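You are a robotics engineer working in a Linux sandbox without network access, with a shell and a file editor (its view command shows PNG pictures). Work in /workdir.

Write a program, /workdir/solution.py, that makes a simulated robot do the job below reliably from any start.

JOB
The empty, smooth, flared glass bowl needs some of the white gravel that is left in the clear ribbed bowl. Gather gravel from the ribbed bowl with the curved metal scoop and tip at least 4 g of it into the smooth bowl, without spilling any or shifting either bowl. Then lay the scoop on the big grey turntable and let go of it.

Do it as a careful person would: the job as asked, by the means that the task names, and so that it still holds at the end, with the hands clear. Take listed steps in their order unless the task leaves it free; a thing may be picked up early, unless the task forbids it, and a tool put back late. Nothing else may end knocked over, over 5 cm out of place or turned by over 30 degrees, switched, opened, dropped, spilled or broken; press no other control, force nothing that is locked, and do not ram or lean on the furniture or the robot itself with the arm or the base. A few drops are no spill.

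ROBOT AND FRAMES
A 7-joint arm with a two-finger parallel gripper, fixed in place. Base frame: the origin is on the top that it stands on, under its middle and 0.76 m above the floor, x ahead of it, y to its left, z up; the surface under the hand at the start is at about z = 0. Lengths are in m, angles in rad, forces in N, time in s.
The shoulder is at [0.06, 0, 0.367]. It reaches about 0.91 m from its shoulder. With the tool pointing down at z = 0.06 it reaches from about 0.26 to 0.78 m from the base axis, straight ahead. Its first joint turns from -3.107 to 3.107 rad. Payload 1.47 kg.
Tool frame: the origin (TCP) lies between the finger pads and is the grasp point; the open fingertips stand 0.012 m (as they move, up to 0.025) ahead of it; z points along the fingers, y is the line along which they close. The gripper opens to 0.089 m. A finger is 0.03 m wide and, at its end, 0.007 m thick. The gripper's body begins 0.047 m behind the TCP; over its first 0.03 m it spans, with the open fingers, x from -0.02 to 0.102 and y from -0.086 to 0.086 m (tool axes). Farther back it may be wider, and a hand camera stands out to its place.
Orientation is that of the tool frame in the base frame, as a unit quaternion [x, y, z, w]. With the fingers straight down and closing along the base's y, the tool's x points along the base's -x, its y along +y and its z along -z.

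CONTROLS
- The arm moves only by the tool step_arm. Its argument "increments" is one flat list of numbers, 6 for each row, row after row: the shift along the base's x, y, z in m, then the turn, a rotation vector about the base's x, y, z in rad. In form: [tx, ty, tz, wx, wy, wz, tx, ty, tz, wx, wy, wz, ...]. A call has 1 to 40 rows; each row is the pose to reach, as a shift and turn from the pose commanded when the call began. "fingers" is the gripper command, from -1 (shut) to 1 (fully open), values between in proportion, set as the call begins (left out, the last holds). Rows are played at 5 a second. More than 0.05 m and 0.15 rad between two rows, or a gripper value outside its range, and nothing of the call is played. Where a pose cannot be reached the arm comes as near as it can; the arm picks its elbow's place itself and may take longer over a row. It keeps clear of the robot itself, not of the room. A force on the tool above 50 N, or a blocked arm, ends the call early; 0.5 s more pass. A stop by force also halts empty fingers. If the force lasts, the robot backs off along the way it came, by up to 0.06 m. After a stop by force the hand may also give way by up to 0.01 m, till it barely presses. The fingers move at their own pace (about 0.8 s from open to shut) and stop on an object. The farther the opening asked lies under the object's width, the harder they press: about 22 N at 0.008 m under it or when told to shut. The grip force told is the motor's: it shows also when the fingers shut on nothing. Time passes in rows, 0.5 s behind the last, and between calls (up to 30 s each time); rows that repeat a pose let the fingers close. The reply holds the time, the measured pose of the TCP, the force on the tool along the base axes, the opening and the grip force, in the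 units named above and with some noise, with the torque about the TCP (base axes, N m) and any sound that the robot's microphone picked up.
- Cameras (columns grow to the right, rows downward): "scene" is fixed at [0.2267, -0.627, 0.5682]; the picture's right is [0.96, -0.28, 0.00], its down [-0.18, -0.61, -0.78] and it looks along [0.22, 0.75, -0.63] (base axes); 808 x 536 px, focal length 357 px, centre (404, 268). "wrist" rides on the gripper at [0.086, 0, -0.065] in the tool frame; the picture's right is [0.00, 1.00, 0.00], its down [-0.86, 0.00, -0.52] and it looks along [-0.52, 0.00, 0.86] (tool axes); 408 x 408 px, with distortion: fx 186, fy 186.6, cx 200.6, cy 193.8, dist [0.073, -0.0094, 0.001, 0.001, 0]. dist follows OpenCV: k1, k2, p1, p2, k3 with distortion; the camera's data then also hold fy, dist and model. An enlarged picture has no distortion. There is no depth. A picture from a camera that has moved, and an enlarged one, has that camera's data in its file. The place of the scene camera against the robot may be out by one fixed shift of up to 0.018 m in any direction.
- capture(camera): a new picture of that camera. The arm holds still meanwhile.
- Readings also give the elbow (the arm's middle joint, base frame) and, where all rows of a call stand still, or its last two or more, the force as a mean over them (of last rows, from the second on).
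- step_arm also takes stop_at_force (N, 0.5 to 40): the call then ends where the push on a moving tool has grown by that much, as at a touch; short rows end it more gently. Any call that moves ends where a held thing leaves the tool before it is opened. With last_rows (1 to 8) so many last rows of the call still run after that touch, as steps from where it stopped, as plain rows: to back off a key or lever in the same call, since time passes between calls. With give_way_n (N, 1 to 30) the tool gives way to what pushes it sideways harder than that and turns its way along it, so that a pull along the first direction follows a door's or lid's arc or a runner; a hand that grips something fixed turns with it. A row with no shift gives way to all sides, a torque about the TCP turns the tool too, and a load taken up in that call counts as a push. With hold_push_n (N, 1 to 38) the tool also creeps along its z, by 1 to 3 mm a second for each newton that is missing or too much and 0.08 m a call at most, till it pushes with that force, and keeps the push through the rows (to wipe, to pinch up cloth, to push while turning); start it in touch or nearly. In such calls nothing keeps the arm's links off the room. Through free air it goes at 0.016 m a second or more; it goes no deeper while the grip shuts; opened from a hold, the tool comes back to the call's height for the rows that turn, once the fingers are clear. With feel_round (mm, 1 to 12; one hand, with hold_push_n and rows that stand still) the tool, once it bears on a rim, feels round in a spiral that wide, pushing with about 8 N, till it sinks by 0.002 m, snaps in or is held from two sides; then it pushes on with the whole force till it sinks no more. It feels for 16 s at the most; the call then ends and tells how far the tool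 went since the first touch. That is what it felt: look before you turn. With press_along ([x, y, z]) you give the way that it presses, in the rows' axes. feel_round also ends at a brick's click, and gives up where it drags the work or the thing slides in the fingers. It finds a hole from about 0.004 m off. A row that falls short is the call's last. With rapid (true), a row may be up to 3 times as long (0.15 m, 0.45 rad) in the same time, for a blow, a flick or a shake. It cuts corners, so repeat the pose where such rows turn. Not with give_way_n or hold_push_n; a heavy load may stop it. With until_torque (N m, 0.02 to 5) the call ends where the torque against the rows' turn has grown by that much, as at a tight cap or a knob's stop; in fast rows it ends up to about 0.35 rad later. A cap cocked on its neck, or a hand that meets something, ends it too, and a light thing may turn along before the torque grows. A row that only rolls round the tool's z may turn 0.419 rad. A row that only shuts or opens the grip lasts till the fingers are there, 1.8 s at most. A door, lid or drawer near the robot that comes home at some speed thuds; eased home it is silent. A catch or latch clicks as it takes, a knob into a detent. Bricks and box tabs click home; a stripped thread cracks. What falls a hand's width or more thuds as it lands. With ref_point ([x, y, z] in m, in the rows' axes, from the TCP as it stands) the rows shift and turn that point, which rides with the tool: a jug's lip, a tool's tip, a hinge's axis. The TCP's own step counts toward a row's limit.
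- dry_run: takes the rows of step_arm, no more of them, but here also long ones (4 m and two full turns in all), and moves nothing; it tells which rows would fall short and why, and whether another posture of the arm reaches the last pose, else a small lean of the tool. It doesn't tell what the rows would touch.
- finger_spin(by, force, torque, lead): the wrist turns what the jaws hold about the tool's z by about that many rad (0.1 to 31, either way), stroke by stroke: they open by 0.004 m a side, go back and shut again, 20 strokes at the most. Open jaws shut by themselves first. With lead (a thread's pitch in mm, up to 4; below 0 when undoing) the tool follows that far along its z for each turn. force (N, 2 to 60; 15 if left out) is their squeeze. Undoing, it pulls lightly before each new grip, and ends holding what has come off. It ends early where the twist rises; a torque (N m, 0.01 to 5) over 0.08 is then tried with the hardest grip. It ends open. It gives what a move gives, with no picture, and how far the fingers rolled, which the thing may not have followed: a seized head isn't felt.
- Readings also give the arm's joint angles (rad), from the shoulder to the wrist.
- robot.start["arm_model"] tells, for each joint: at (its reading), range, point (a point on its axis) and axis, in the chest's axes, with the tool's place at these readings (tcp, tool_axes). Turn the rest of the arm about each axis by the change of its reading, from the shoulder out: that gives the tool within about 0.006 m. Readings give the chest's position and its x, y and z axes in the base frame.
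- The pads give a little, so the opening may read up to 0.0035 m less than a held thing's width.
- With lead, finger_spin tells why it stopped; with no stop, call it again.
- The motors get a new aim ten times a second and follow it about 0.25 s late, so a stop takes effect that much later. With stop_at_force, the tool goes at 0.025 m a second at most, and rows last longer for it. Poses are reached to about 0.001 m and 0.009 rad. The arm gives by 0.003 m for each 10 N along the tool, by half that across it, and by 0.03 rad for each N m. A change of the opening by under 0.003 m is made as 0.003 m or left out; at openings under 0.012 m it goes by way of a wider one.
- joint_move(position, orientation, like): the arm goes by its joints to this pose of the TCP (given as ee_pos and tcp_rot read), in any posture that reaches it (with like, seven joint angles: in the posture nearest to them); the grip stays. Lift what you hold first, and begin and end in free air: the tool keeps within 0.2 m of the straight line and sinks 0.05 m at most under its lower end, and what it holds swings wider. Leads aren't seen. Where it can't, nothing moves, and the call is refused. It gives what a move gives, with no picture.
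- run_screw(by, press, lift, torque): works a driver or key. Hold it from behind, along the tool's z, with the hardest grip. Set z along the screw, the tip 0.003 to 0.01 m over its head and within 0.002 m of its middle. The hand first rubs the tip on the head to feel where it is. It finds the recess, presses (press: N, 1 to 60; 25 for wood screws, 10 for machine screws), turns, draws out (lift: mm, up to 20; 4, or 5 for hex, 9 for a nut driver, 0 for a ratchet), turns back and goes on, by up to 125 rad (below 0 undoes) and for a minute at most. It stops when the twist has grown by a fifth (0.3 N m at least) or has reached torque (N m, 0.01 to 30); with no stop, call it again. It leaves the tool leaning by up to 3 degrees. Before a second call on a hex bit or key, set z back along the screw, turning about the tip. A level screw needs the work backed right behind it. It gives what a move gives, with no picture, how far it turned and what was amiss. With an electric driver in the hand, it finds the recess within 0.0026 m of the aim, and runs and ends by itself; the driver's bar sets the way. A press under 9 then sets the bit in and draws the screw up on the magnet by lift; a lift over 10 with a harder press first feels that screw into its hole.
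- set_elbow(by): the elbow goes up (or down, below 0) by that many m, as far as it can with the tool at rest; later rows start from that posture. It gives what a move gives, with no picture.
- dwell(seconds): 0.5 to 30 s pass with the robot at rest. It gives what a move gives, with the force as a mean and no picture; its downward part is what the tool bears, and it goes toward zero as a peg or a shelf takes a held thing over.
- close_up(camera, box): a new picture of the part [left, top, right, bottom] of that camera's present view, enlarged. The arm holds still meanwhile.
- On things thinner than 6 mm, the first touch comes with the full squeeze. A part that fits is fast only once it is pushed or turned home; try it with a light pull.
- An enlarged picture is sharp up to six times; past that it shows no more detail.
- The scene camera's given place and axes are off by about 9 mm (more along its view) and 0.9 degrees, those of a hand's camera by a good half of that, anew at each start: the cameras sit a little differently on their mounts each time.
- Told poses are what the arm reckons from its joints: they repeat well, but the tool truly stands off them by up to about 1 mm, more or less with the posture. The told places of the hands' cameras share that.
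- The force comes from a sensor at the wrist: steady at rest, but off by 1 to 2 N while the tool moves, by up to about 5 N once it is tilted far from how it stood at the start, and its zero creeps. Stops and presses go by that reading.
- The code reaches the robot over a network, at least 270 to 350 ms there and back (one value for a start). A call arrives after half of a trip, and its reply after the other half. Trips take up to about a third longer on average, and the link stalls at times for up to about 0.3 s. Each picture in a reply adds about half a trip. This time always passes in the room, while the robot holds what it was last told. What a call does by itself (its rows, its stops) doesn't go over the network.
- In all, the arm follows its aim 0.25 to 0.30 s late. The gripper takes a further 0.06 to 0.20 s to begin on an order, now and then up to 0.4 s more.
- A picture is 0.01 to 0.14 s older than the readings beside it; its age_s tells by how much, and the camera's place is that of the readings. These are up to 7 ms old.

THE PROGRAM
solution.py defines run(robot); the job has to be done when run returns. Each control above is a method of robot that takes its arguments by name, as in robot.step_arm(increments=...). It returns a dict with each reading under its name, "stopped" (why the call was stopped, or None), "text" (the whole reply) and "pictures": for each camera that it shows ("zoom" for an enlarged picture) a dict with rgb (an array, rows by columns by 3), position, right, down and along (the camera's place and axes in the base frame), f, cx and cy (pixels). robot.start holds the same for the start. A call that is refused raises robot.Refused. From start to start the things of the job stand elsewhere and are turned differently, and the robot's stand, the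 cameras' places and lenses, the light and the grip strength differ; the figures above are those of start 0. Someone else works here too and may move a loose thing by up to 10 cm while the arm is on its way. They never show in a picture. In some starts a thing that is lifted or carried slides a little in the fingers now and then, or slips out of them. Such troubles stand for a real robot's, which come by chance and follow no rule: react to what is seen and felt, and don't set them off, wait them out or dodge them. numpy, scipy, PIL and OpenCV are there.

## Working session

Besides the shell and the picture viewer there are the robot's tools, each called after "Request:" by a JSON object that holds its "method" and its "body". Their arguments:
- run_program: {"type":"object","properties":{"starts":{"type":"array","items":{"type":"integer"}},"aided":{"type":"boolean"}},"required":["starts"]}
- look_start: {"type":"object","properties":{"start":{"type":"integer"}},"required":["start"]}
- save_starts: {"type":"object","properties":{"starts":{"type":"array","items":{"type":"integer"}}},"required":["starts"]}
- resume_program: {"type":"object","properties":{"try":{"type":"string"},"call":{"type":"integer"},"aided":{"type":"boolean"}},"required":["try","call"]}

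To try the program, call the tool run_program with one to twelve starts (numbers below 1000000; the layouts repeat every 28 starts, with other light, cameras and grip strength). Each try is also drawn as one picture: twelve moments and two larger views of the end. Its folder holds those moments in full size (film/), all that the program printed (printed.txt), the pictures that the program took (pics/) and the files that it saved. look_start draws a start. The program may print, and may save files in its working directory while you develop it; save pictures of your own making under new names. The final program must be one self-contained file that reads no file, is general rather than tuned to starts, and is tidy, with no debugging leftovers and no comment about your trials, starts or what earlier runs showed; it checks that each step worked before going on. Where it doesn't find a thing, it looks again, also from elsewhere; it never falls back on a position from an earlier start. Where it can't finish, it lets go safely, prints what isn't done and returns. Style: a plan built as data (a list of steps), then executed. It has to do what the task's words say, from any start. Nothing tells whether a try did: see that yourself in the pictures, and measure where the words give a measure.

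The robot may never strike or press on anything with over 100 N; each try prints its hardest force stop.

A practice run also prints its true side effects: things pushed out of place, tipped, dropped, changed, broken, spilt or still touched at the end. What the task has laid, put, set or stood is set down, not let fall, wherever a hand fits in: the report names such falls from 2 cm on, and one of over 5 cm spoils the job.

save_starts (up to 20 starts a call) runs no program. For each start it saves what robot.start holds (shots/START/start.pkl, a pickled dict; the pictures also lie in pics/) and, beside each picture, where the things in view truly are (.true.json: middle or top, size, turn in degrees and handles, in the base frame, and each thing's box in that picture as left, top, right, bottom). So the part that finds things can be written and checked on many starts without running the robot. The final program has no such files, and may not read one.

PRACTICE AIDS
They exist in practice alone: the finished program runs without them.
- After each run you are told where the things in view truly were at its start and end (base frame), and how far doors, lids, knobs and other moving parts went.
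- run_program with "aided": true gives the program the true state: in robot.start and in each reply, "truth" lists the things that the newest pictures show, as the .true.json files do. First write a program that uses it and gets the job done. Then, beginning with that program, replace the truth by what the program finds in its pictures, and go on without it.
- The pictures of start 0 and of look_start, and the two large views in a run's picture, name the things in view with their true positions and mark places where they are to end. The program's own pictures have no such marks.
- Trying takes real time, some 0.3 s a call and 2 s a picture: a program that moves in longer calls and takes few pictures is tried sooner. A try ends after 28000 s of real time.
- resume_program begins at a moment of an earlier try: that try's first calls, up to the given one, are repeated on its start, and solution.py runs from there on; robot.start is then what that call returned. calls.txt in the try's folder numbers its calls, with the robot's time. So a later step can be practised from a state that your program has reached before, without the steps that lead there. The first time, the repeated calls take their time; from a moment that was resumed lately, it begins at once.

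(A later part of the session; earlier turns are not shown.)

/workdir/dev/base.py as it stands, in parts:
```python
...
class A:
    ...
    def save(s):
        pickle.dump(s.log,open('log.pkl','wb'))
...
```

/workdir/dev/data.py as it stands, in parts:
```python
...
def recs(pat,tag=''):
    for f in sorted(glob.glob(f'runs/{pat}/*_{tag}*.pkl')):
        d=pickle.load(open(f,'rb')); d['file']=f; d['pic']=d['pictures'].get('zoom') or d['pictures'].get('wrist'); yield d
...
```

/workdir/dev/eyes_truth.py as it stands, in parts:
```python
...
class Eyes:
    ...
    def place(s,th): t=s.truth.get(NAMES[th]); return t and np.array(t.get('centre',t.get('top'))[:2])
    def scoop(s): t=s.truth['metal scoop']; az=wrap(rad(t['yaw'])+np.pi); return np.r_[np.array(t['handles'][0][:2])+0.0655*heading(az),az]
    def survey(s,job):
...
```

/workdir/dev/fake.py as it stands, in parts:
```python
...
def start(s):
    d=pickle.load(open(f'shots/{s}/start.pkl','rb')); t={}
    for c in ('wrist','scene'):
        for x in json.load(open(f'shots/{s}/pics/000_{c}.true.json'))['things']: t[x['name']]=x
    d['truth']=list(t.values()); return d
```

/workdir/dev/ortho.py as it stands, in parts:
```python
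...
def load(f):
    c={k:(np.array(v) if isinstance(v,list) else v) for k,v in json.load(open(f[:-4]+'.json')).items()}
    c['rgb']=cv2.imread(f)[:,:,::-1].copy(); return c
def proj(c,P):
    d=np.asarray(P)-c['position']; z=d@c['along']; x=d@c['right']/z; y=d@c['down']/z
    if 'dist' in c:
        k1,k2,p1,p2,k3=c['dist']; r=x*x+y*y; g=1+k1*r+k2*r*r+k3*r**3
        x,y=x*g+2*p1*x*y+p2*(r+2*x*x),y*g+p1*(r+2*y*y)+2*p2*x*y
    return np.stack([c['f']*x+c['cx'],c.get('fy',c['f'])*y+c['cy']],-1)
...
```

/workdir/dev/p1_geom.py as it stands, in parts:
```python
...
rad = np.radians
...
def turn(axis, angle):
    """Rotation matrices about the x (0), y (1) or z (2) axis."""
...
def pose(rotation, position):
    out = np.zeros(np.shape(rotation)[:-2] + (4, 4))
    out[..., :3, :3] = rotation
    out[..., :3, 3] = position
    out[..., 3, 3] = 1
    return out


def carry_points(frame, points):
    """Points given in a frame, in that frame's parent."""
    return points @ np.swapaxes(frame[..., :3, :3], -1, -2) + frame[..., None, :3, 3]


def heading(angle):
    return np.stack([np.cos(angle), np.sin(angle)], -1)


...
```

View /tmp/m.png

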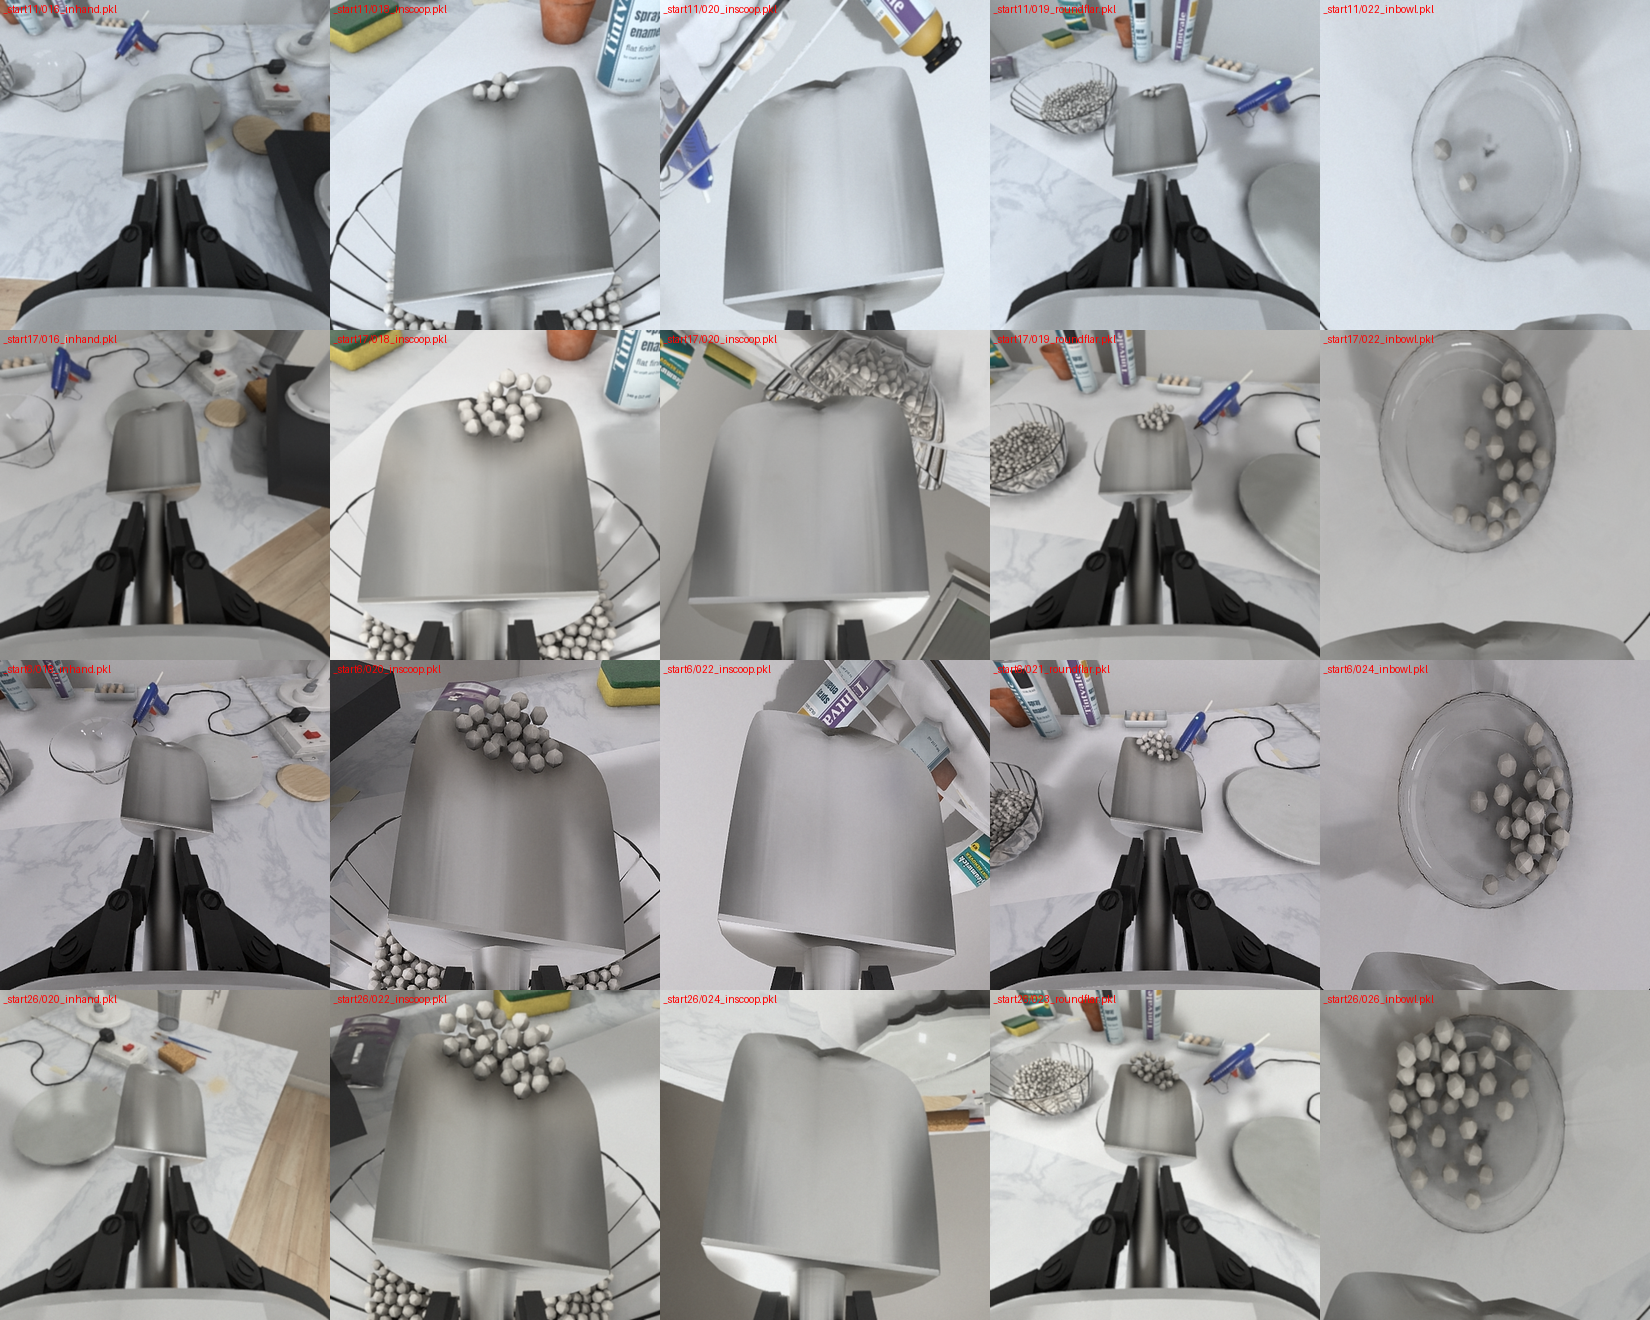

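```bash
cd /workdir; python - <<'E'
import sys; sys.path.insert(0,'dev'); from data import *; from ortho import proj; import cv2
from scipy.spatial.transform import Rotation
ims=[]; acc=[]
S=[s for s in range(28) if s not in (8,10)]
for s in S:
    d=pickle.load(open(f'shots/{s}/start.pkl','rb')); c=d['pictures']['wrist']; R=Rotation.from_quat(d['tcp_rot']).as_matrix()
    g=c['rgb'].mean(2); m=g<70
    if s<4: print(s,(np.array(c['position'])-d['ee_pos'])@R,c['f'],c['cx'],c['cy'],c['dist'],d['finger_gap'])
    if s in (0,1,2,3,4,5):
        im=cv2.resize((255*(c['rgb'][200:400,40:360]/255.)**.6).astype(np.uint8),None,fx=2.5,fy=2.5,interpolation=cv2.INTER_CUBIC)
        for y in(-1,1):
            P=np.array([[.015,y*.0515,-.02],[.015,y*.0515,.012],[.015,y*.0445,.012],[-.015,y*.0445,.012],[-.015,y*.0445,-.02]])
            u=(proj({k:np.array(v) if k!='model' else v for k,v in c.items()},P@R.T+d['ee_pos'])-[40,200])*2.5
            cv2.polylines(im,[u.round().astype(np.int32)],False,(255,0,0),1)
        ims.append(im)
Image.fromarray(np.vstack([np.hstack(ims[i:i+2]) for i in (0,2,4)])).save('/tmp/m.png')
E
```

```text
0 [ 0.08599923  0.000472   -0.0649    ] 186.0 200.6 193.8 [ 0.073  -0.0094  0.001   0.001   0.    ] 0.0887
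1 [ 0.08603033 -0.00010216 -0.06502817] 186.0 200.6 193.8 [ 0.073  -0.0094  0.001   0.001   0.    ] 0.0889
2 [ 0.0867 -0.0004 -0.0649] 186.0 200.6 193.8 [ 0.073  -0.0094  0.001   0.001   0.    ] 0.0889
3 [ 0.0866  0.0005 -0.0647] 186.0 200.6 193.8 [ 0.073  -0.0094  0.001   0.001   0.    ] 0.0887
```

View /tmp/m.png

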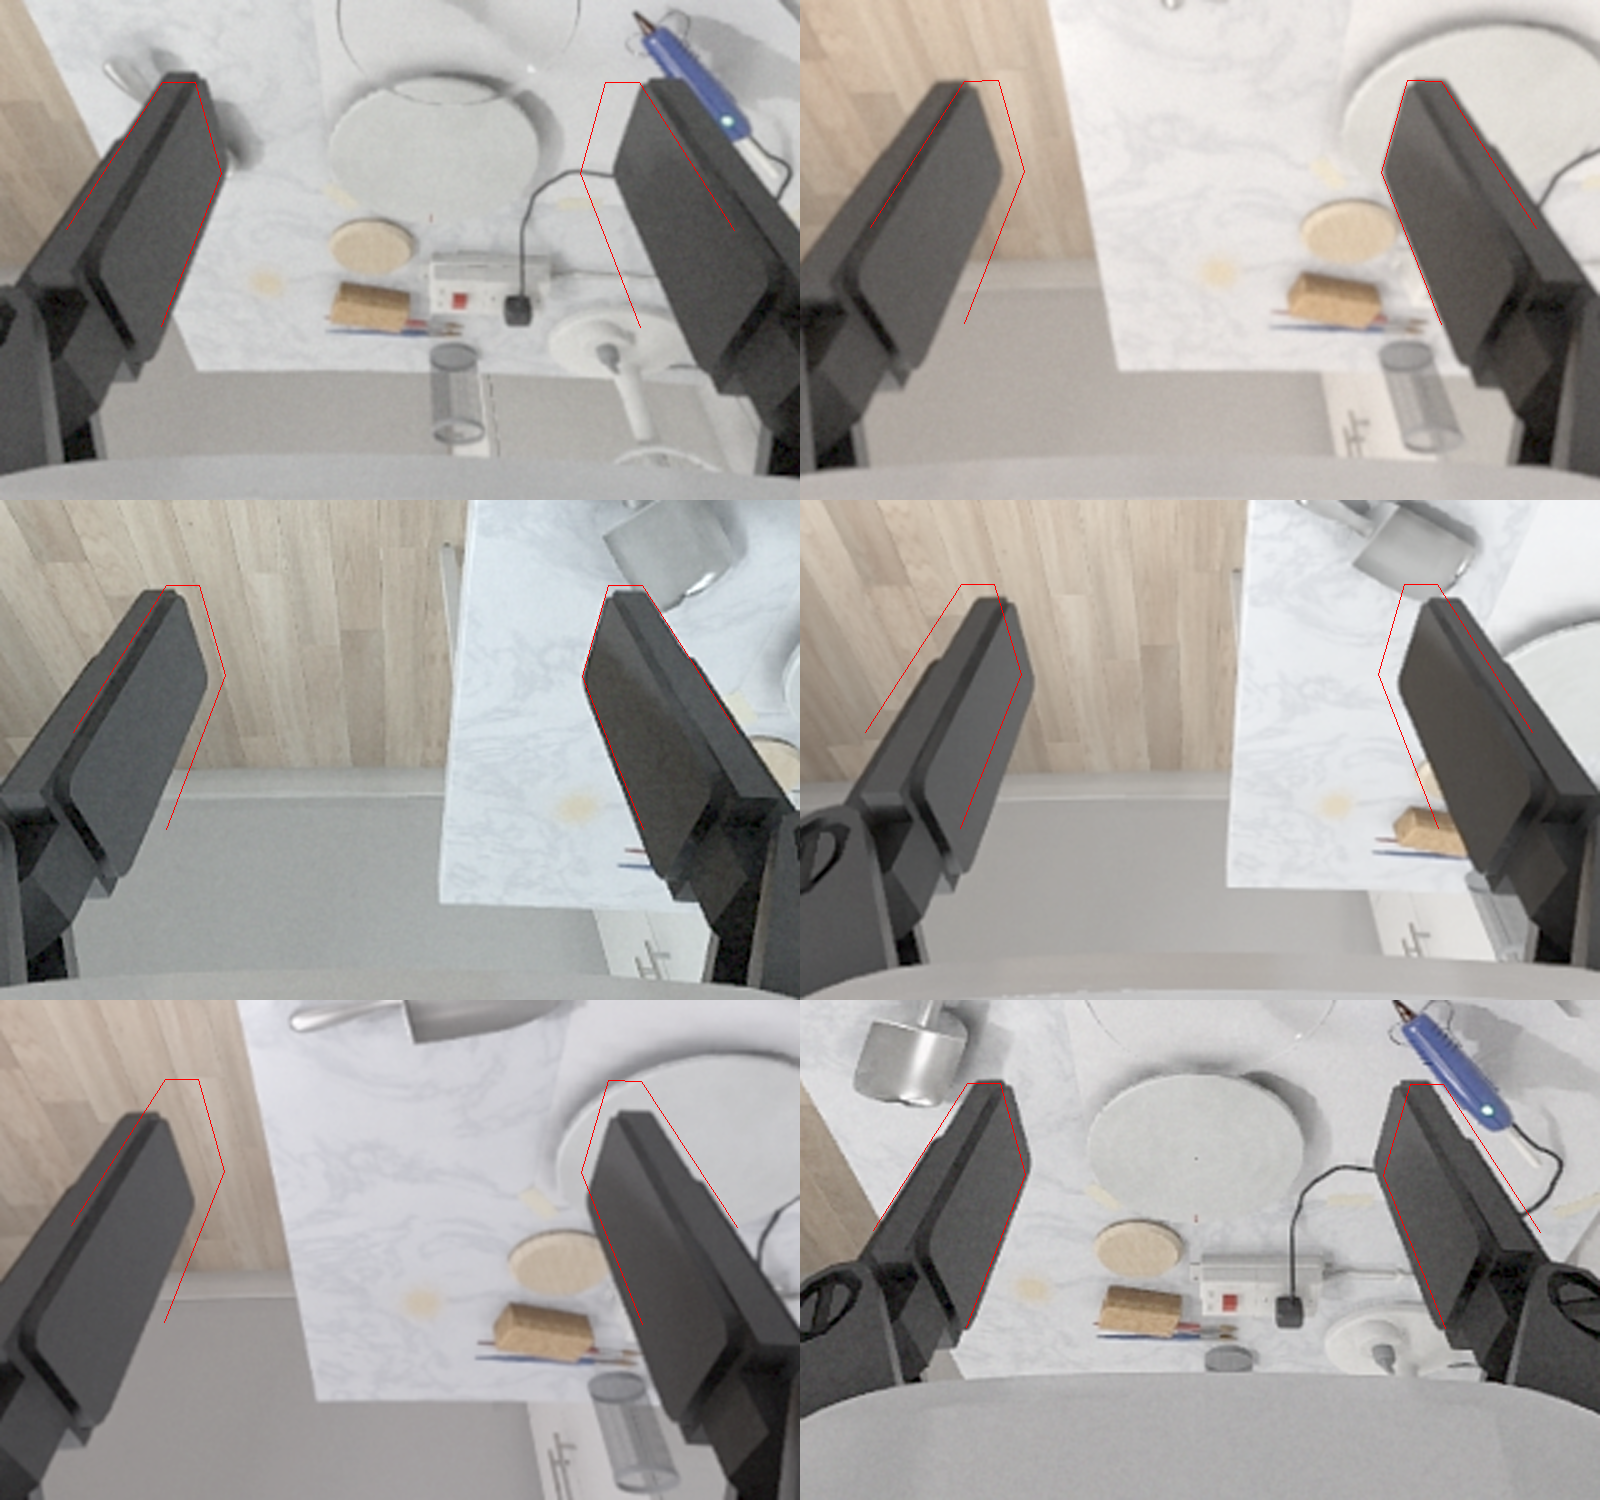

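```bash
cd /workdir; cat > dev/p2_vision.py <<'E'


# ---------------------------------------------------------------- pictures

WRIST_CAMERA = np.array([0.086, 0, -0.065])


def edge_field(grey, smooth, faint):
    """Edge directions as doubled angles, so that both sides of a line agree; edges below faint count less."""
    grey = cv2.GaussianBlur(grey, (0, 0), 0.7)
    gx, gy = (cv2.Sobel(grey, cv2.CV_32F, dx, 1 - dx, scale=1 / 8) for dx in (1, 0))
    tensor = cv2.GaussianBlur(np.dstack([gx * gx - gy * gy, 2 * gx * gy, gx * gx + gy * gy]), (0, 0), smooth)
    return tensor[..., :2] / (tensor[..., 2:] + faint ** 2)


def doubled_normals(tangents):
    x, y = tangents[..., 0], tangents[..., 1]
    return np.stack([y * y - x * x, -2 * x * y], -1) / (x * x + y * y + 1e-18)[..., None]


def sample(image, pixels):
    pixels = pixels.astype(np.float32) - 0.5
    return cv2.remap(image, pixels[..., 0], pixels[..., 1], cv2.INTER_LINEAR)


def pieces(corners, step):
    """A line through the corners, cut into short pieces: an array of their two ends."""
    corners = np.asarray(corners, float)
    along = np.r_[0, np.cumsum(np.linalg.norm(np.diff(corners, axis=0), axis=1))]
    cuts = np.linspace(0, along[-1], max(1, round(along[-1] / step)) + 1)
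    points = np.stack([np.interp(cuts, along, corners[:, i]) for i in range(3)], 1)
    return np.stack([points[:-1], points[1:]], 1)


def climb(score, first, spread, rounds=7, tries=250):
    """The best numbers near the first ones, by drawing ever closer round the best so far."""
    random = np.random.default_rng(0)
    best, shape = np.array(first, float), np.diag(np.square(spread))
    for _ in range(rounds):
        trials = np.vstack([best, random.multivariate_normal(best, shape, tries, method="eigh")])
        ranked = trials[np.argsort(-score(trials))[:tries // 10]]
        best = ranked[0]
        shape = 0.15 * shape + 0.85 * (ranked - best).T @ (ranked - best) / len(ranked)
    return best


class View:
    """A picture with its camera, whose place is put right by an offset along the camera's own axes."""

    def __init__(self, picture, offset=(0, 0, 0)):
        self.rgb = np.asarray(picture["rgb"])
        self.axes = np.array([picture["right"], picture["down"], picture["along"]])
        self.position = picture["position"] + np.asarray(offset) @ self.axes
        self.focal = np.array([picture["f"], picture.get("fy", picture["f"])])
        self.centre = np.array([picture["cx"], picture["cy"]])
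        self.lens = picture.get("dist", np.zeros(5))
        self.grey = np.log(self.rgb.mean(2, dtype=np.float32) + 20)
        self.clear = np.ones(self.grey.shape, np.float32)

    def pixels(self, points):
        local = (points - self.position) @ self.axes.T
        x, y = (np.clip(local[..., i] / np.maximum(local[..., 2], 1e-3), -1.6, 1.6) for i in (0, 1))
        k1, k2, p1, p2, k3 = self.lens
        r = x * x + y * y
        grow = 1 + r * (k1 + r * (k2 + r * k3))
        bent = [x * grow + 2 * p1 * x * y + p2 * (r + 2 * x * x), y * grow + p1 * (r + 2 * y * y) + 2 * p2 * x * y]
        return np.stack(bent, -1) * self.focal + self.centre

    def pixel_size(self, point):
        return max((point - self.position) @ self.axes[2], 0.05) / self.focal[0]

    def hide(self, points):
        """Leave out the part of the picture that a solid with these corners covers."""
        hull = cv2.convexHull(np.round(self.pixels(points)).astype(np.int32))
        cv2.fillConvexPoly(self.clear, hull, 0)
        cv2.polylines(self.clear, [hull], True, 0, int(round(self.focal[0] / 25)))

    def flat(self, image, middle, height, reach, step):
        """The image as seen straight down on a level plane: columns go with x and rows with y."""
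        ticks = np.arange(-int(reach / step), int(reach / step) + 1) * step
        x, y = np.meshgrid(middle[0] + ticks, middle[1] + ticks)
        return sample(image, self.pixels(np.dstack([x, y, np.full_like(x, height)])))

    def agreement(self, field, outlines, least=0.6):
        """How well the edges follow each outline, from 0 to 1; less if under the least share of it is in sight."""
        ends = self.pixels(outlines)
        middles = ends.mean(-2)
        seen = sample(self.clear, middles)
        match = (sample(field, middles) * doubled_normals(ends[..., 1, :] - ends[..., 0, :])).sum(-1)
        return (match * seen).sum(-1) / np.maximum(seen.sum(-1), least * seen.shape[-1])

    def search(self, outline, azimuths, middle, reach, least, count):
        """The best few places (x, y, azimuth) within reach for a nearly level outline."""
        height, size = outline[..., 2].mean(), np.linalg.norm(outline[..., :2], axis=-1).max()
        step = max(self.pixel_size(np.r_[middle, height]), 0.001)
        clear = self.flat(self.clear, middle, height, reach + size, step)
        field = edge_field(self.flat(self.grey, middle, height, reach + size, step), 0.003 / step, 0.006)
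        clear = cv2.erode(clear, np.ones((7, 7)))
        thin = max(1, int(0.0035 / step))
        first = len(clear) // 2 % thin
        layers = np.dstack([field * clear[..., None], clear])[first::thin, first::thin]
        step, half, best, way = step * thin, int(size / (step * thin)) + 2, -1.0, 0.0
        for azimuth in azimuths:
            turned = (outline @ turn(2, azimuth).T)[..., :2]
            column, row = np.round(turned.mean(1) / step).astype(int).T + half
            stamp = np.zeros((2 * half + 1, 2 * half + 1, 3), np.float32)
            np.add.at(stamp, (row, column), np.c_[doubled_normals(turned[:, 1] - turned[:, 0]), np.ones(len(row))])
            a, b, seen = (cv2.filter2D(layers[..., i], -1, stamp[..., i], borderType=cv2.BORDER_CONSTANT) for i in range(3))
            score = (a + b) / np.maximum(seen, least * len(outline))
            best, way = np.maximum(best, score), np.where(score > best, azimuth, way)
        row, column = np.nonzero(best == cv2.dilate(best, np.ones((7, 7))))
        shifts = (np.c_[column, row] - len(best) // 2) * step
        order = [i for i in np.argsort(-best[row, column]) if np.linalg.norm(shifts[i]) <= reach]
        return [np.r_[middle + shifts[i], way[row[i], column[i]]] for i in order[:count]]

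    def settle(self, outlines_of, first, spread, least):
        """The numbers near the first ones whose outline lies best on the edges, and its agreement."""
        best = first
        for smooth, faint, share in ((2.5, 0.012, 1.0), (0.9, 0.03, 0.35)):
            field = edge_field(self.grey, smooth, faint)
            best = climb(lambda trials: self.agreement(field, outlines_of(trials), least), best, share * np.array(spread))
        return best, self.agreement(edge_field(self.grey, 1.3, 0.005), outlines_of(best[None]), least)[0]


def camera_offset(picture, tool, gap):
    """How far the hand's camera sits from its told place, from the outlines of the open fingers, and their contrast."""
    corners = np.array([[0.015, 0.007, 0], [0.015, 0.007, 0.012], [0.015, 0, 0.012], [-0.015, 0, 0.012], [-0.015, 0, -0.022]])
    finger = pieces(corners + [0, gap / 2, 0], 0.002)
    outline = carry_points(tool, np.concatenate([finger, finger[:, ::-1] * [1, -1, 1]]))
    view = View(picture)
    shade = np.clip(view.grey, np.log(55), np.log(150))

    def contrast(offsets, width):
        ends = view.pixels(outline - (offsets @ view.axes)[:, None, None])
        along = ends[..., 1, :] - ends[..., 0, :]
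        out = along[..., ::-1] * [-1, 1] / np.linalg.norm(along, axis=-1, keepdims=True) * width
        soft = cv2.GaussianBlur(shade, (0, 0), 0.7 * width)
        return (sample(soft, ends.mean(-2) + out) - sample(soft, ends.mean(-2) - out)).mean(-1)

    offset = climb(partial(contrast, width=4), np.zeros(3), [0.005, 0.005, 0.007])
    offset = climb(partial(contrast, width=1.3), offset, [0.0015, 0.0015, 0.002])
    return offset, contrast(offset[None], 2)[0]
E
cat > dev/t_cal.py <<'E'
import sys; sys.path.insert(0,'dev'); from data import *
exec(''.join(open(f'dev/{n}.py').read() for n in ('p1_geom','p2_vision')))
def T(d): return pose(Rotation.from_quat(d['tcp_rot']).as_matrix(),d['ee_pos'])
if __name__=='__main__':
    O=[]
    for s in range(28):
        if s in(8,10): continue
        d=pickle.load(open(f'shots/{s}/start.pkl','rb')); o,c=camera_offset(d['pictures']['wrist'],T(d),0.089); O.append(o); print(s,(o*1e3).round(1),round(c,2),end=' | ')
    print('\nmean',np.mean(O,0)*1e3,np.std(O,0)*1e3)
    for run in ('015_start11','015_start17','015_start6','015_start26','012_start20','012_start1'):
        print(run,*[(o*1e3).round(1).tolist()+[round(float(c),2)] for d in recs(run,'survey') for o,c in [camera_offset(d['pic'],T(d),.089)]])
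E
python dev/t_cal.py
```

```text
0 [-4.3  3.   7.7] 0.57 | 1 [2.  1.5 6.7] 0.56 | 2 [2.  0.1 4.7] 0.66 | 3 [-4.1 -2.6  1.1] 0.63 | 4 [ 2.7 -4.2  9. ] 0.64 | 5 [ 0.4 -0.4 -5.5] 0.67 | 6 [-1.1  0.1  4.8] 0.66 | 7 [-1.7  1.1 12.9] 0.47 | 9 [ 3.8 -4.2 11.3] 0.62 | 11 [-4.  -3.3 -4.9] 0.5 | 12 [-2.4  4.2 -3.9] 0.55 | 13 [-0.2  3.4  9.1] 0.6 | 14 [-8.6 -1.9  4.1] 0.61 | 15 [-3.9  1.3  0.7] 0.66 | 16 [ 3.8 -5.5  5.8] 0.58 | 17 [5.2 3.9 4.6] 0.56 | 18 [ 1.7 -1.9 12.2] 0.62 | 19 [ 4.4  2.6 -1.1] 0.63 | 20 [-2.5  1.3  3.7] 0.45 | 21 [-7.   4.4  3. ] 0.66 | 22 [ 2.7  0.7 -6.4] 0.6 | 23 [-4.8  0.8  9.2] 0.66 | 24 [-2.1 -3.5  0.3] 0.44 | 25 [ 2.3 -1.7  3.5] 0.65 | 26 [2.7 0.6 2.1] 0.61 | 27 [ 1.  -6.4  1.4] 0.69 | 
mean [-0.46484501 -0.24600595  3.70571675] [3.60997774 2.99221184 5.23925985]Traceback (most recent call last):
  File "/workdir/dev/t_cal.py", line 11, in <module>
    print(run,*[(o*1e3).round(1).tolist()+[round(float(c),2)] for d in recs(run,'survey') for o,c in [camera_offset(d['pic'],T(d),.089)]])
                                                                                                                             ~^^^
  File "/workdir/dev/t_cal.py", line 3, in T
    def T(d): return pose(Rotation.from_quat(d['tcp_rot']).as_matrix(),d['ee_pos'])
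                                             ~^^^^^^^^^^^
KeyError: 'tcp_rot'
```

```bash
cd /workdir; python - <<'E'
import sys; sys.path.insert(0,'dev'); from data import *
from scipy.spatial.transform import Rotation
P=[];A=[]
for s in range(28):
    if s in(8,10): continue
    d=pickle.load(open(f'shots/{s}/start.pkl','rb')); c=d['pictures']['wrist']; R=Rotation.from_quat(d['tcp_rot']).as_matrix()
    P.append((np.array(c['position'])-d['ee_pos'])@R); A.append(np.array(c['along'])@R)
print(np.mean(P,0),np.std(P,0),np.mean(A,0),np.std(A,0),np.degrees(np.arcsin(np.mean(A,0)[0])))
s=open('dev/p2_vision.py').read()
s=s.replace("WRIST_CAMERA = np.array([0.086, 0, -0.065])\n","WRIST_CAMERA = np.array([0.086, 0, -0.065])\nWRIST_MOUNT = pose(turn(1, rad(-31)) @ turn(2, rad(90)), WRIST_CAMERA)\n")
s=s.replace("def camera_offset(picture, tool, gap):","def camera_offset(picture):").replace("[0, gap / 2, 0]","[0, 0.0445, 0]")
s=s.replace('''    outline = carry_points(tool, np.concatenate([finger, finger[:, ::-1] * [1, -1, 1]]))
    view = View(picture)
''','''    view = View(picture)
    outline = carry_points(view.tool, np.concatenate([finger, finger[:, ::-1] * [1, -1, 1]]))
''')
s=s.replace('''        self.focal = ''','''        self.tool = pose(self.axes.T, picture["position"]) @ np.linalg.inv(WRIST_MOUNT)
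        self.focal = ''')
open('dev/p2_vision.py','w').write(s)
s=open('dev/t_cal.py').read().replace(",T(d),0.089","").replace(",T(d),.089","")
open('dev/t_cal.py','w').write(s)
E
python dev/t_cal.py | tail -7
python - <<'E'
import sys; sys.path.insert(0,'dev'); from t_cal import *
ims=[]
for run in ('015_start11','015_start17','015_start6','015_start26','012_start20'):
    o=camera_offset(next(recs(run,'survey'))['pic'])[0]-[0,0,.003]
    ds=list(recs(run,'scoop'))[-3:-1]+list(recs(run,'sscoop'))[:1]
    for d in ds:
        t=d['known']['metal scoop']; az=rad(t['yaw'])+np.pi; m=np.array(t['handles'][0][:2])+.0655*heading(az); v=View(d['pic'],o)
        x,y=np.meshgrid(np.arange(-.13,.13,.0005),np.arange(.06,-.06,-.0005)); P=np.dstack([x,y,x*0+.033])@turn(2,az).T+np.r_[m,0]
        im=sample(v.rgb,v.pixels(P))
        for a in np.arange(20,520,40): cv2.line(im,(a,0),(a,240),(255,0,0) if a==260 else (90,140,255),1)
        for a in np.arange(0,240,40): cv2.line(im,(0,a),(520,a),(255,0,0) if a==120 else (90,140,255),1)
        cv2.putText(im,str(t['tilt']),(5,15),0,.5,(255,0,0)); ims.append(im)
    if len(ds)<3: ims.append(im*0)
Image.fromarray(np.vstack([np.hstack(ims[i:i+3]) for i in range(0,15,3)])).save('/tmp/m.png')
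E
```

```text
[ 8.61738384e-02 -8.02113346e-05 -6.49158677e-02] [0.00026827 0.00036258 0.00015131] [-5.17109524e-01  8.84083237e-05  8.55925925e-01] [0.00106111 0.00088157 0.00064188] -31.138563061644614
mean [-0.52287695 -0.20020331  3.5955867 ] [3.56034287 3.00370064 5.23253806]
015_start11 [-4.1, -3.0, -5.5, 0.48] [-4.0, -3.1, -5.3, 0.59] [-4.3, -2.6, -5.3, 0.55]
015_start17 [5.5, 3.7, 4.2, 0.57] [5.2, 4.0, 4.8, 0.51] [5.2, 4.0, 4.5, 0.54]
015_start6 [-1.1, 0.0, 4.4, 0.64] [-1.1, 0.1, 4.4, 0.63] [-1.1, 0.1, 4.4, 0.63]
015_start26 [3.2, 0.6, 2.3, 0.63] [3.2, 0.7, 2.2, 0.59] [2.9, 0.9, 2.1, 0.61]
012_start20 [-2.3, 1.2, 3.7, 0.48] [-2.3, 1.3, 3.7, 0.45] [-2.3, 1.2, 3.7, 0.45]
012_start1 [2.0, 1.8, 6.5, 0.68] [1.9, 2.0, 6.3, 0.61] [1.7, 2.0, 6.1, 0.47]
```

View /tmp/m.png

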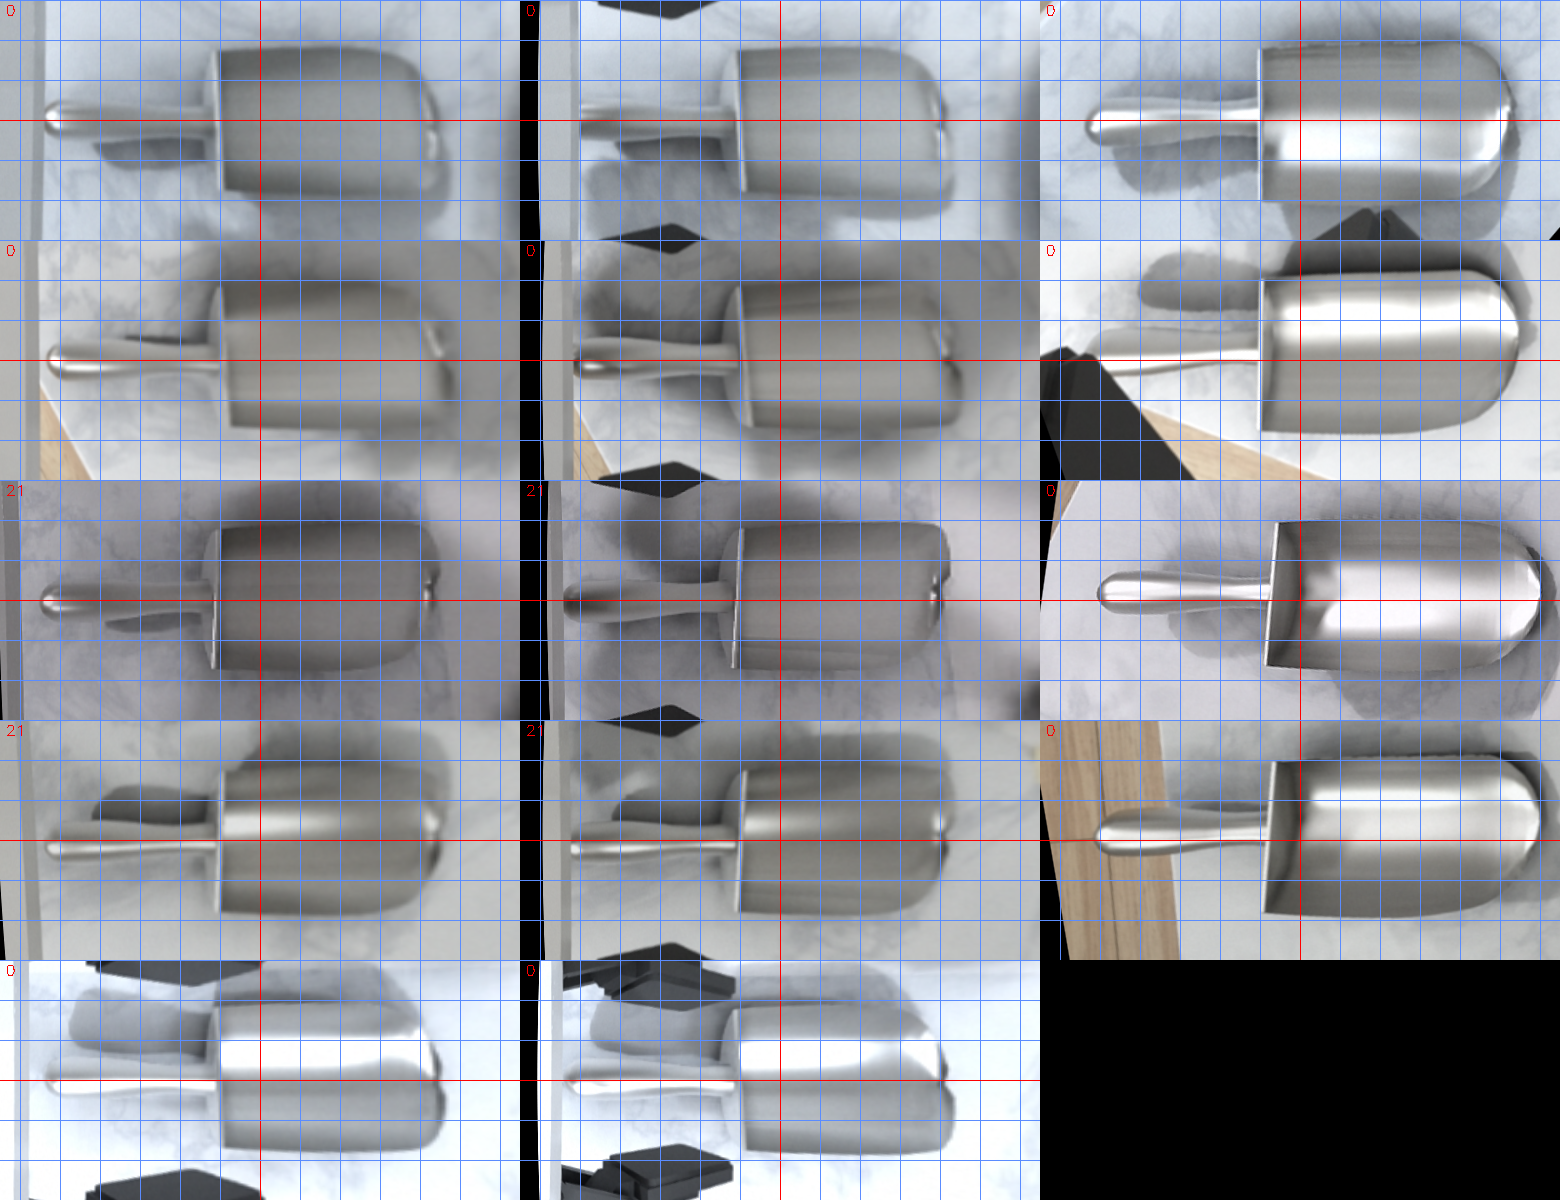

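```bash
cd /workdir; cat > dev/fit_scoop.py <<'E'
import sys; sys.path.insert(0,'dev'); from t_cal import *
from scipy.optimize import minimize
def model(p):
    half=np.array([[p[0],p[1],p[2]],[.03,p[3],p[4]],[.06,p[5],p[6]],[.08,p[7],p[8]],[.094,p[9],p[10]],[p[11],.012,p[12]],[p[13],0,p[14]]])
    def cut(c,n):
        c=np.array(c); P=np.concatenate([np.linspace(a,b,k,endpoint=False) for a,b,k in zip(c,c[1:],n)]+[c[-1:]]); return np.stack([P[:-1],P[1:]],1)
    rim=cut(half,[9,6,4,3,3,2]); blade=np.concatenate([rim,rim*[1,-1,1],cut([half[0],half[0]*[1,-1,1]],[14])])-[0,0,.025]
    h=cut([[-.027,p[15],0],[-.05,p[16],0],[-.08,p[17],0],[-.1,p[18],0],[-.1065,.007,0],[-.1095,0,0]],[4,6,4,1,1])
    return blade,np.concatenate([h,h*[1,-1,1]])
def outl(t,M):
    b,h=M; t=np.atleast_2d(t); F=pose(turn(2,t[:,2]),np.c_[t[:,:2],0*t[:,0]+.025]); G=F@pose(turn(0,t[:,3]),np.zeros(3))
    return np.concatenate([carry_points(G[:,None],b),carry_points(F[:,None],h)],1)
p=np.array([-.0205,.036,.035,.0375,.035,.037,.032,.034,.025,.026,.015,.105,.007,.1095,.004,.008,.008,.011,.011])
D=[]
for run in ('015_start11','015_start17','015_start6','015_start26','012_start20','012_start1'):
    o=camera_offset(next(recs(run,'survey'))['pic'])[0]
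    for d in list(recs(run,'scoop'))[:-1]+list(recs(run,'sscoop')):
        t=d['known']['metal scoop']; az=rad(t['yaw'])+np.pi; m=np.array(t['handles'][0][:2])+.0655*heading(az)
        D.append(dict(d=d,o=o,true=np.r_[m,az],t=np.r_[m,az,0.18 if t['tilt']<10 else -.18],tilt=t['tilt'],hz=t['handles'][0][2]))
for bias in (0.0,0.003):
  for it in range(3):
    M=model(p)
    for e in D:
        v=e['v']=View(e['d']['pic'],e['o']-[0,0,bias]); e['f']=edge_field(v.grey,1.1,.015)
        e['t'],e['s']=v.settle(lambda t:outl(t,M),np.r_[e['true'],0],[.003,.003,.03,.15],.6)
    G=[e for e in D if e['s']>.45]
    def cost(x): M=model(p+x*.001); return -np.mean([e['v'].agreement(e['f'],outl(e['t'],M))[0] for e in G])+2e-4*(x@x)
    r=minimize(cost,np.zeros(len(p)),method='Powell',options=dict(maxfev=500,xtol=.1)); p=p+r.x*.001
    print(bias,len(G),len(D),round(r.fun,3),(p*1e3).round(1).tolist())
  for e in D:
    dd=e['t'][:3]-e['true']; print(e['d']['file'][5:],'z%.2f'%e['v'].position[2],e['tilt'],e['hz'],'s %.2f'%e['s'],(dd[:2]@heading(e['true'][2])*1e3).round(1),(dd[:2]@heading(e['true'][2]+np.pi/2)*1e3).round(1),np.degrees([dd[2],e['t'][3]]).round(1))
E
python dev/fit_scoop.py
```

```text
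0.0 34 36 -0.767 [-20.4, 35.5, 34.2, 37.4, 35.3, 37.1, 31.8, 35.5, 24.7, 28.4, 17.0, 106.3, 9.1, 109.9, 5.0, 7.3, 7.1, 9.9, 9.5]
0.0 34 36 -0.788 [-20.2, 35.3, 33.5, 37.0, 35.4, 37.1, 31.6, 35.7, 24.5, 29.8, 17.4, 106.4, 10.2, 110.1, 5.8, 6.6, 6.7, 9.6, 9.1]
0.0 34 36 -0.792 [-20.1, 35.3, 33.2, 36.9, 35.3, 37.1, 31.5, 35.9, 24.4, 30.1, 17.4, 106.7, 10.6, 110.3, 6.2, 6.5, 6.4, 9.1, 8.9]
015_start11/012_scoop.pkl z0.21 0 0.025 s 0.69 1.1 0.5 [  1.9 -11.8]
015_start11/013_scoop.pkl z0.16 0 0.025 s 0.45 -1.2 1.2 [  1.2 -10.2]
015_start11/014_scoop.pkl z0.23 0 0.025 s 0.87 1.3 -1.5 [  0.1 -12. ]
015_start11/015_scoop.pkl z0.18 0 0.025 s 0.83 1.3 -0.9 [  0.8 -12.3]
015_start11/005_sscoop.pkl z0.57 0 0.025 s 0.81 0.2 -3.2 [  1.7 -17.2]
015_start11/009_sscoop.pkl z0.57 0 0.025 s 0.93 -0.8 -2.9 [  0.9 -10.3]
015_start11/011_sscoop.pkl z0.57 0 0.025 s 0.21 -2.3 6.7 [  3.6 -19.9]
015_start17/012_scoop.pkl z0.18 0 0.025 s 0.87 0.8 2.4 [ -0.3 -10.7]
015_start17/013_scoop.pkl z0.13 0 0.025 s 0.86 0.6 2.2 [ -0.6 -12.8]
015_start17/014_scoop.pkl z0.22 0 0.025 s 0.80 3.2 1.9 [ 1.3 -7.5]
015_start17/015_scoop.pkl z0.17 0 0.025 s 0.78 3.6 2.2 [  0.2 -12.9]
015_start17/006_sscoop.pkl z0.56 0 0.025 s 0.93 2.2 3.7 [  0.5 -10.3]
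015_start17/011_sscoop.pkl z0.56 0 0.025 s 0.92 -3.8 0.2 [  0.1 -10.5]
015_start6/012_scoop.pkl z0.18 0 0.025 s 0.93 -1.6 -0.5 [  0.2 -13.5]
015_start6/013_scoop.pkl z0.13 21 0.025 s 0.68 -0.3 -2.4 [-3.4  7.8]
015_start6/014_scoop.pkl z0.21 21 0.025 s 0.89 -1.0 0.5 [ 0.1 13.1]
015_start6/015_scoop.pkl z0.16 21 0.025 s 0.94 -1.1 0.3 [-0.2 13.5]
015_start6/016_scoop.pkl z0.22 21 0.025 s 0.87 -0.7 1.5 [ 1.4 10.1]
015_start6/017_scoop.pkl z0.17 21 0.025 s 0.88 -0.2 1.3 [ 1.4 11.3]
015_start6/009_sscoop.pkl z0.56 0 0.025 s 0.84 7.4 1.7 [  0.1 -17. ]
015_start26/014_scoop.pkl z0.18 0 0.025 s 0.93 -1.1 0.0 [  0.1 -11.9]
015_start26/015_scoop.pkl z0.13 21 0.025 s 0.51 -5.2 2.8 [4.8 2.4]
015_start26/016_scoop.pkl z0.18 21 0.025 s 0.93 -0.8 -1.0 [-0.  11.6]
015_start26/017_scoop.pkl z0.13 21 0.025 s 0.92 0.1 -1.1 [-0.3 12.9]
015_start26/018_scoop.pkl z0.22 21 0.025 s 0.85 1.6 0.0 [-0.  10.8]
015_start26/019_scoop.pkl z0.17 21 0.025 s 0.85 1.5 0.9 [-0.8  9.2]
015_start26/006_sscoop.pkl z0.56 0 0.025 s 0.90 7.0 3.5 [-0.7 -9.8]
015_start26/010_sscoop.pkl z0.56 0 0.025 s 0.90 3.8 -1.5 [  0.4 -12.1]
012_start20/017_scoop.pkl z0.22 0 0.025 s 0.85 0.7 1.3 [-0.7 -9.2]
012_start20/018_scoop.pkl z0.17 0 0.025 s 0.83 0.6 0.9 [ -0.7 -10.2]
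012_start1/017_scoop.pkl z0.18 0 0.025 s 0.79 -3.9 2.0 [ 0.9 -9.7]
012_start1/018_scoop.pkl z0.13 0 0.025 s 0.75 -4.8 0.7 [  0.8 -10.2]
012_start1/019_scoop.pkl z0.18 0 0.025 s 0.78 -3.6 0.7 [ 0.6 -9.6]
012_start1/020_scoop.pkl z0.13 0 0.025 s 0.79 -6.1 1.2 [  0.4 -10.4]
012_start1/021_scoop.pkl z0.22 0 0.025 s 0.89 1.5 -0.0 [ -0.4 -10.7]
012_start1/022_scoop.pkl z0.17 0 0.025 s 0.89 0.4 -0.2 [  0.6 -11. ]
0.003 34 36 -0.789 [-20.1, 35.3, 33.2, 36.9, 35.3, 37.3, 31.6, 36.3, 24.3, 31.0, 17.6, 107.5, 10.9, 110.7, 7.0, 6.5, 6.4, 9.0, 8.6]
0.003 34 36 -0.791 [-20.0, 35.3, 32.8, 36.9, 35.5, 37.4, 31.6, 36.5, 24.3, 31.4, 17.7, 107.7, 11.4, 111.1, 7.8, 6.5, 6.4, 9.0, 8.6]
0.003 35 36 -0.781 [-20.0, 35.3, 32.8, 36.9, 35.5, 37.4, 31.6, 36.6, 24.2, 31.8, 17.8, 108.1, 11.4, 111.5, 7.8, 6.5, 6.4, 9.0, 8.6]
015_start11/012_scoop.pkl z0.22 0 0.025 s 0.71 2.7 0.8 [  1.5 -10.4]
015_start11/013_scoop.pkl z0.17 0 0.025 s 0.46 1.9 1.7 [ 1.5 -9.8]
015_start11/014_scoop.pkl z0.23 0 0.025 s 0.86 0.0 -1.6 [-0.1 -9.5]
015_start11/015_scoop.pkl z0.18 0 0.025 s 0.86 1.2 -1.1 [  0.7 -10.1]
015_start11/005_sscoop.pkl z0.57 0 0.025 s 0.81 0.1 -4.3 [  1.9 -16.6]
015_start11/009_sscoop.pkl z0.57 0 0.025 s 0.93 -2.4 -2.6 [  1.  -10.3]
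015_start11/011_sscoop.pkl z0.57 0 0.025 s 0.21 -0.6 5.2 [  3.  -19.1]
015_start17/012_scoop.pkl z0.18 0 0.025 s 0.89 1.7 2.5 [-0.2 -5.3]
015_start17/013_scoop.pkl z0.13 0 0.025 s 0.87 1.4 2.2 [-0.9 -7.9]
015_start17/014_scoop.pkl z0.22 0 0.025 s 0.79 2.1 1.8 [ 1.1 -5.8]
015_start17/015_scoop.pkl z0.17 0 0.025 s 0.80 1.6 4.6 [  2.4 -17.3]
015_start17/006_sscoop.pkl z0.56 0 0.025 s 0.92 1.2 2.5 [  0.5 -10.8]
015_start17/011_sscoop.pkl z0.56 0 0.025 s 0.91 -4.0 1.4 [ -0.5 -10. ]
015_start6/012_scoop.pkl z0.18 0 0.025 s 0.93 -0.5 -0.4 [ 0.  -7.5]
015_start6/013_scoop.pkl z0.13 21 0.025 s 0.67 1.1 -0.3 [-3.3 14.7]
015_start6/014_scoop.pkl z0.21 21 0.025 s 0.89 -0.5 0.4 [-0. 12.]
015_start6/015_scoop.pkl z0.16 21 0.025 s 0.95 -0.7 0.6 [-0.2  2.6]
015_start6/016_scoop.pkl z0.22 21 0.025 s 0.87 -1.3 1.5 [1.2 8.9]
015_start6/017_scoop.pkl z0.17 21 0.025 s 0.88 -0.6 1.6 [0.6 9.6]
015_start6/009_sscoop.pkl z0.56 0 0.025 s 0.84 5.5 1.1 [  0.3 -14. ]
015_start26/014_scoop.pkl z0.18 0 0.025 s 0.92 -0.2 0.9 [-1.4 -3.4]
015_start26/015_scoop.pkl z0.13 21 0.025 s 0.51 -3.9 0.5 [4.8 8. ]
015_start26/016_scoop.pkl z0.19 21 0.025 s 0.93 -0.1 -0.5 [-0.2  9.2]
015_start26/017_scoop.pkl z0.14 21 0.025 s 0.92 0.4 -0.6 [-0.5  9.7]
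015_start26/018_scoop.pkl z0.23 21 0.025 s 0.83 0.6 0.5 [-0.7  8.8]
015_start26/019_scoop.pkl z0.18 21 0.025 s 0.84 0.7 0.7 [-0.7  9.3]
015_start26/006_sscoop.pkl z0.56 0 0.025 s 0.92 4.8 -0.2 [  1.6 -15.1]
015_start26/010_sscoop.pkl z0.56 0 0.025 s 0.89 4.4 -3.2 [  0.1 -13. ]
012_start20/017_scoop.pkl z0.23 0 0.025 s 0.85 -0.4 1.4 [-0.6 -8.8]
012_start20/018_scoop.pkl z0.17 0 0.025 s 0.84 0.7 0.9 [-0.8 -9.7]
012_start1/017_scoop.pkl z0.18 0 0.025 s 0.80 -1.5 1.8 [ 1.  -9.4]
012_start1/018_scoop.pkl z0.13 0 0.025 s 0.82 -0.8 -0.1 [  0.3 -10.1]
012_start1/019_scoop.pkl z0.18 0 0.025 s 0.79 -2.2 0.8 [ 0.6 -9.2]
012_start1/020_scoop.pkl z0.13 0 0.025 s 0.80 -2.1 1.2 [ 0.6 -9.8]
012_start1/021_scoop.pkl z0.22 0 0.025 s 0.89 0.8 0.0 [-0.5 -8.7]
012_start1/022_scoop.pkl z0.17 0 0.025 s 0.87 0.2 -0.5 [ 0.9 -9.3]
```

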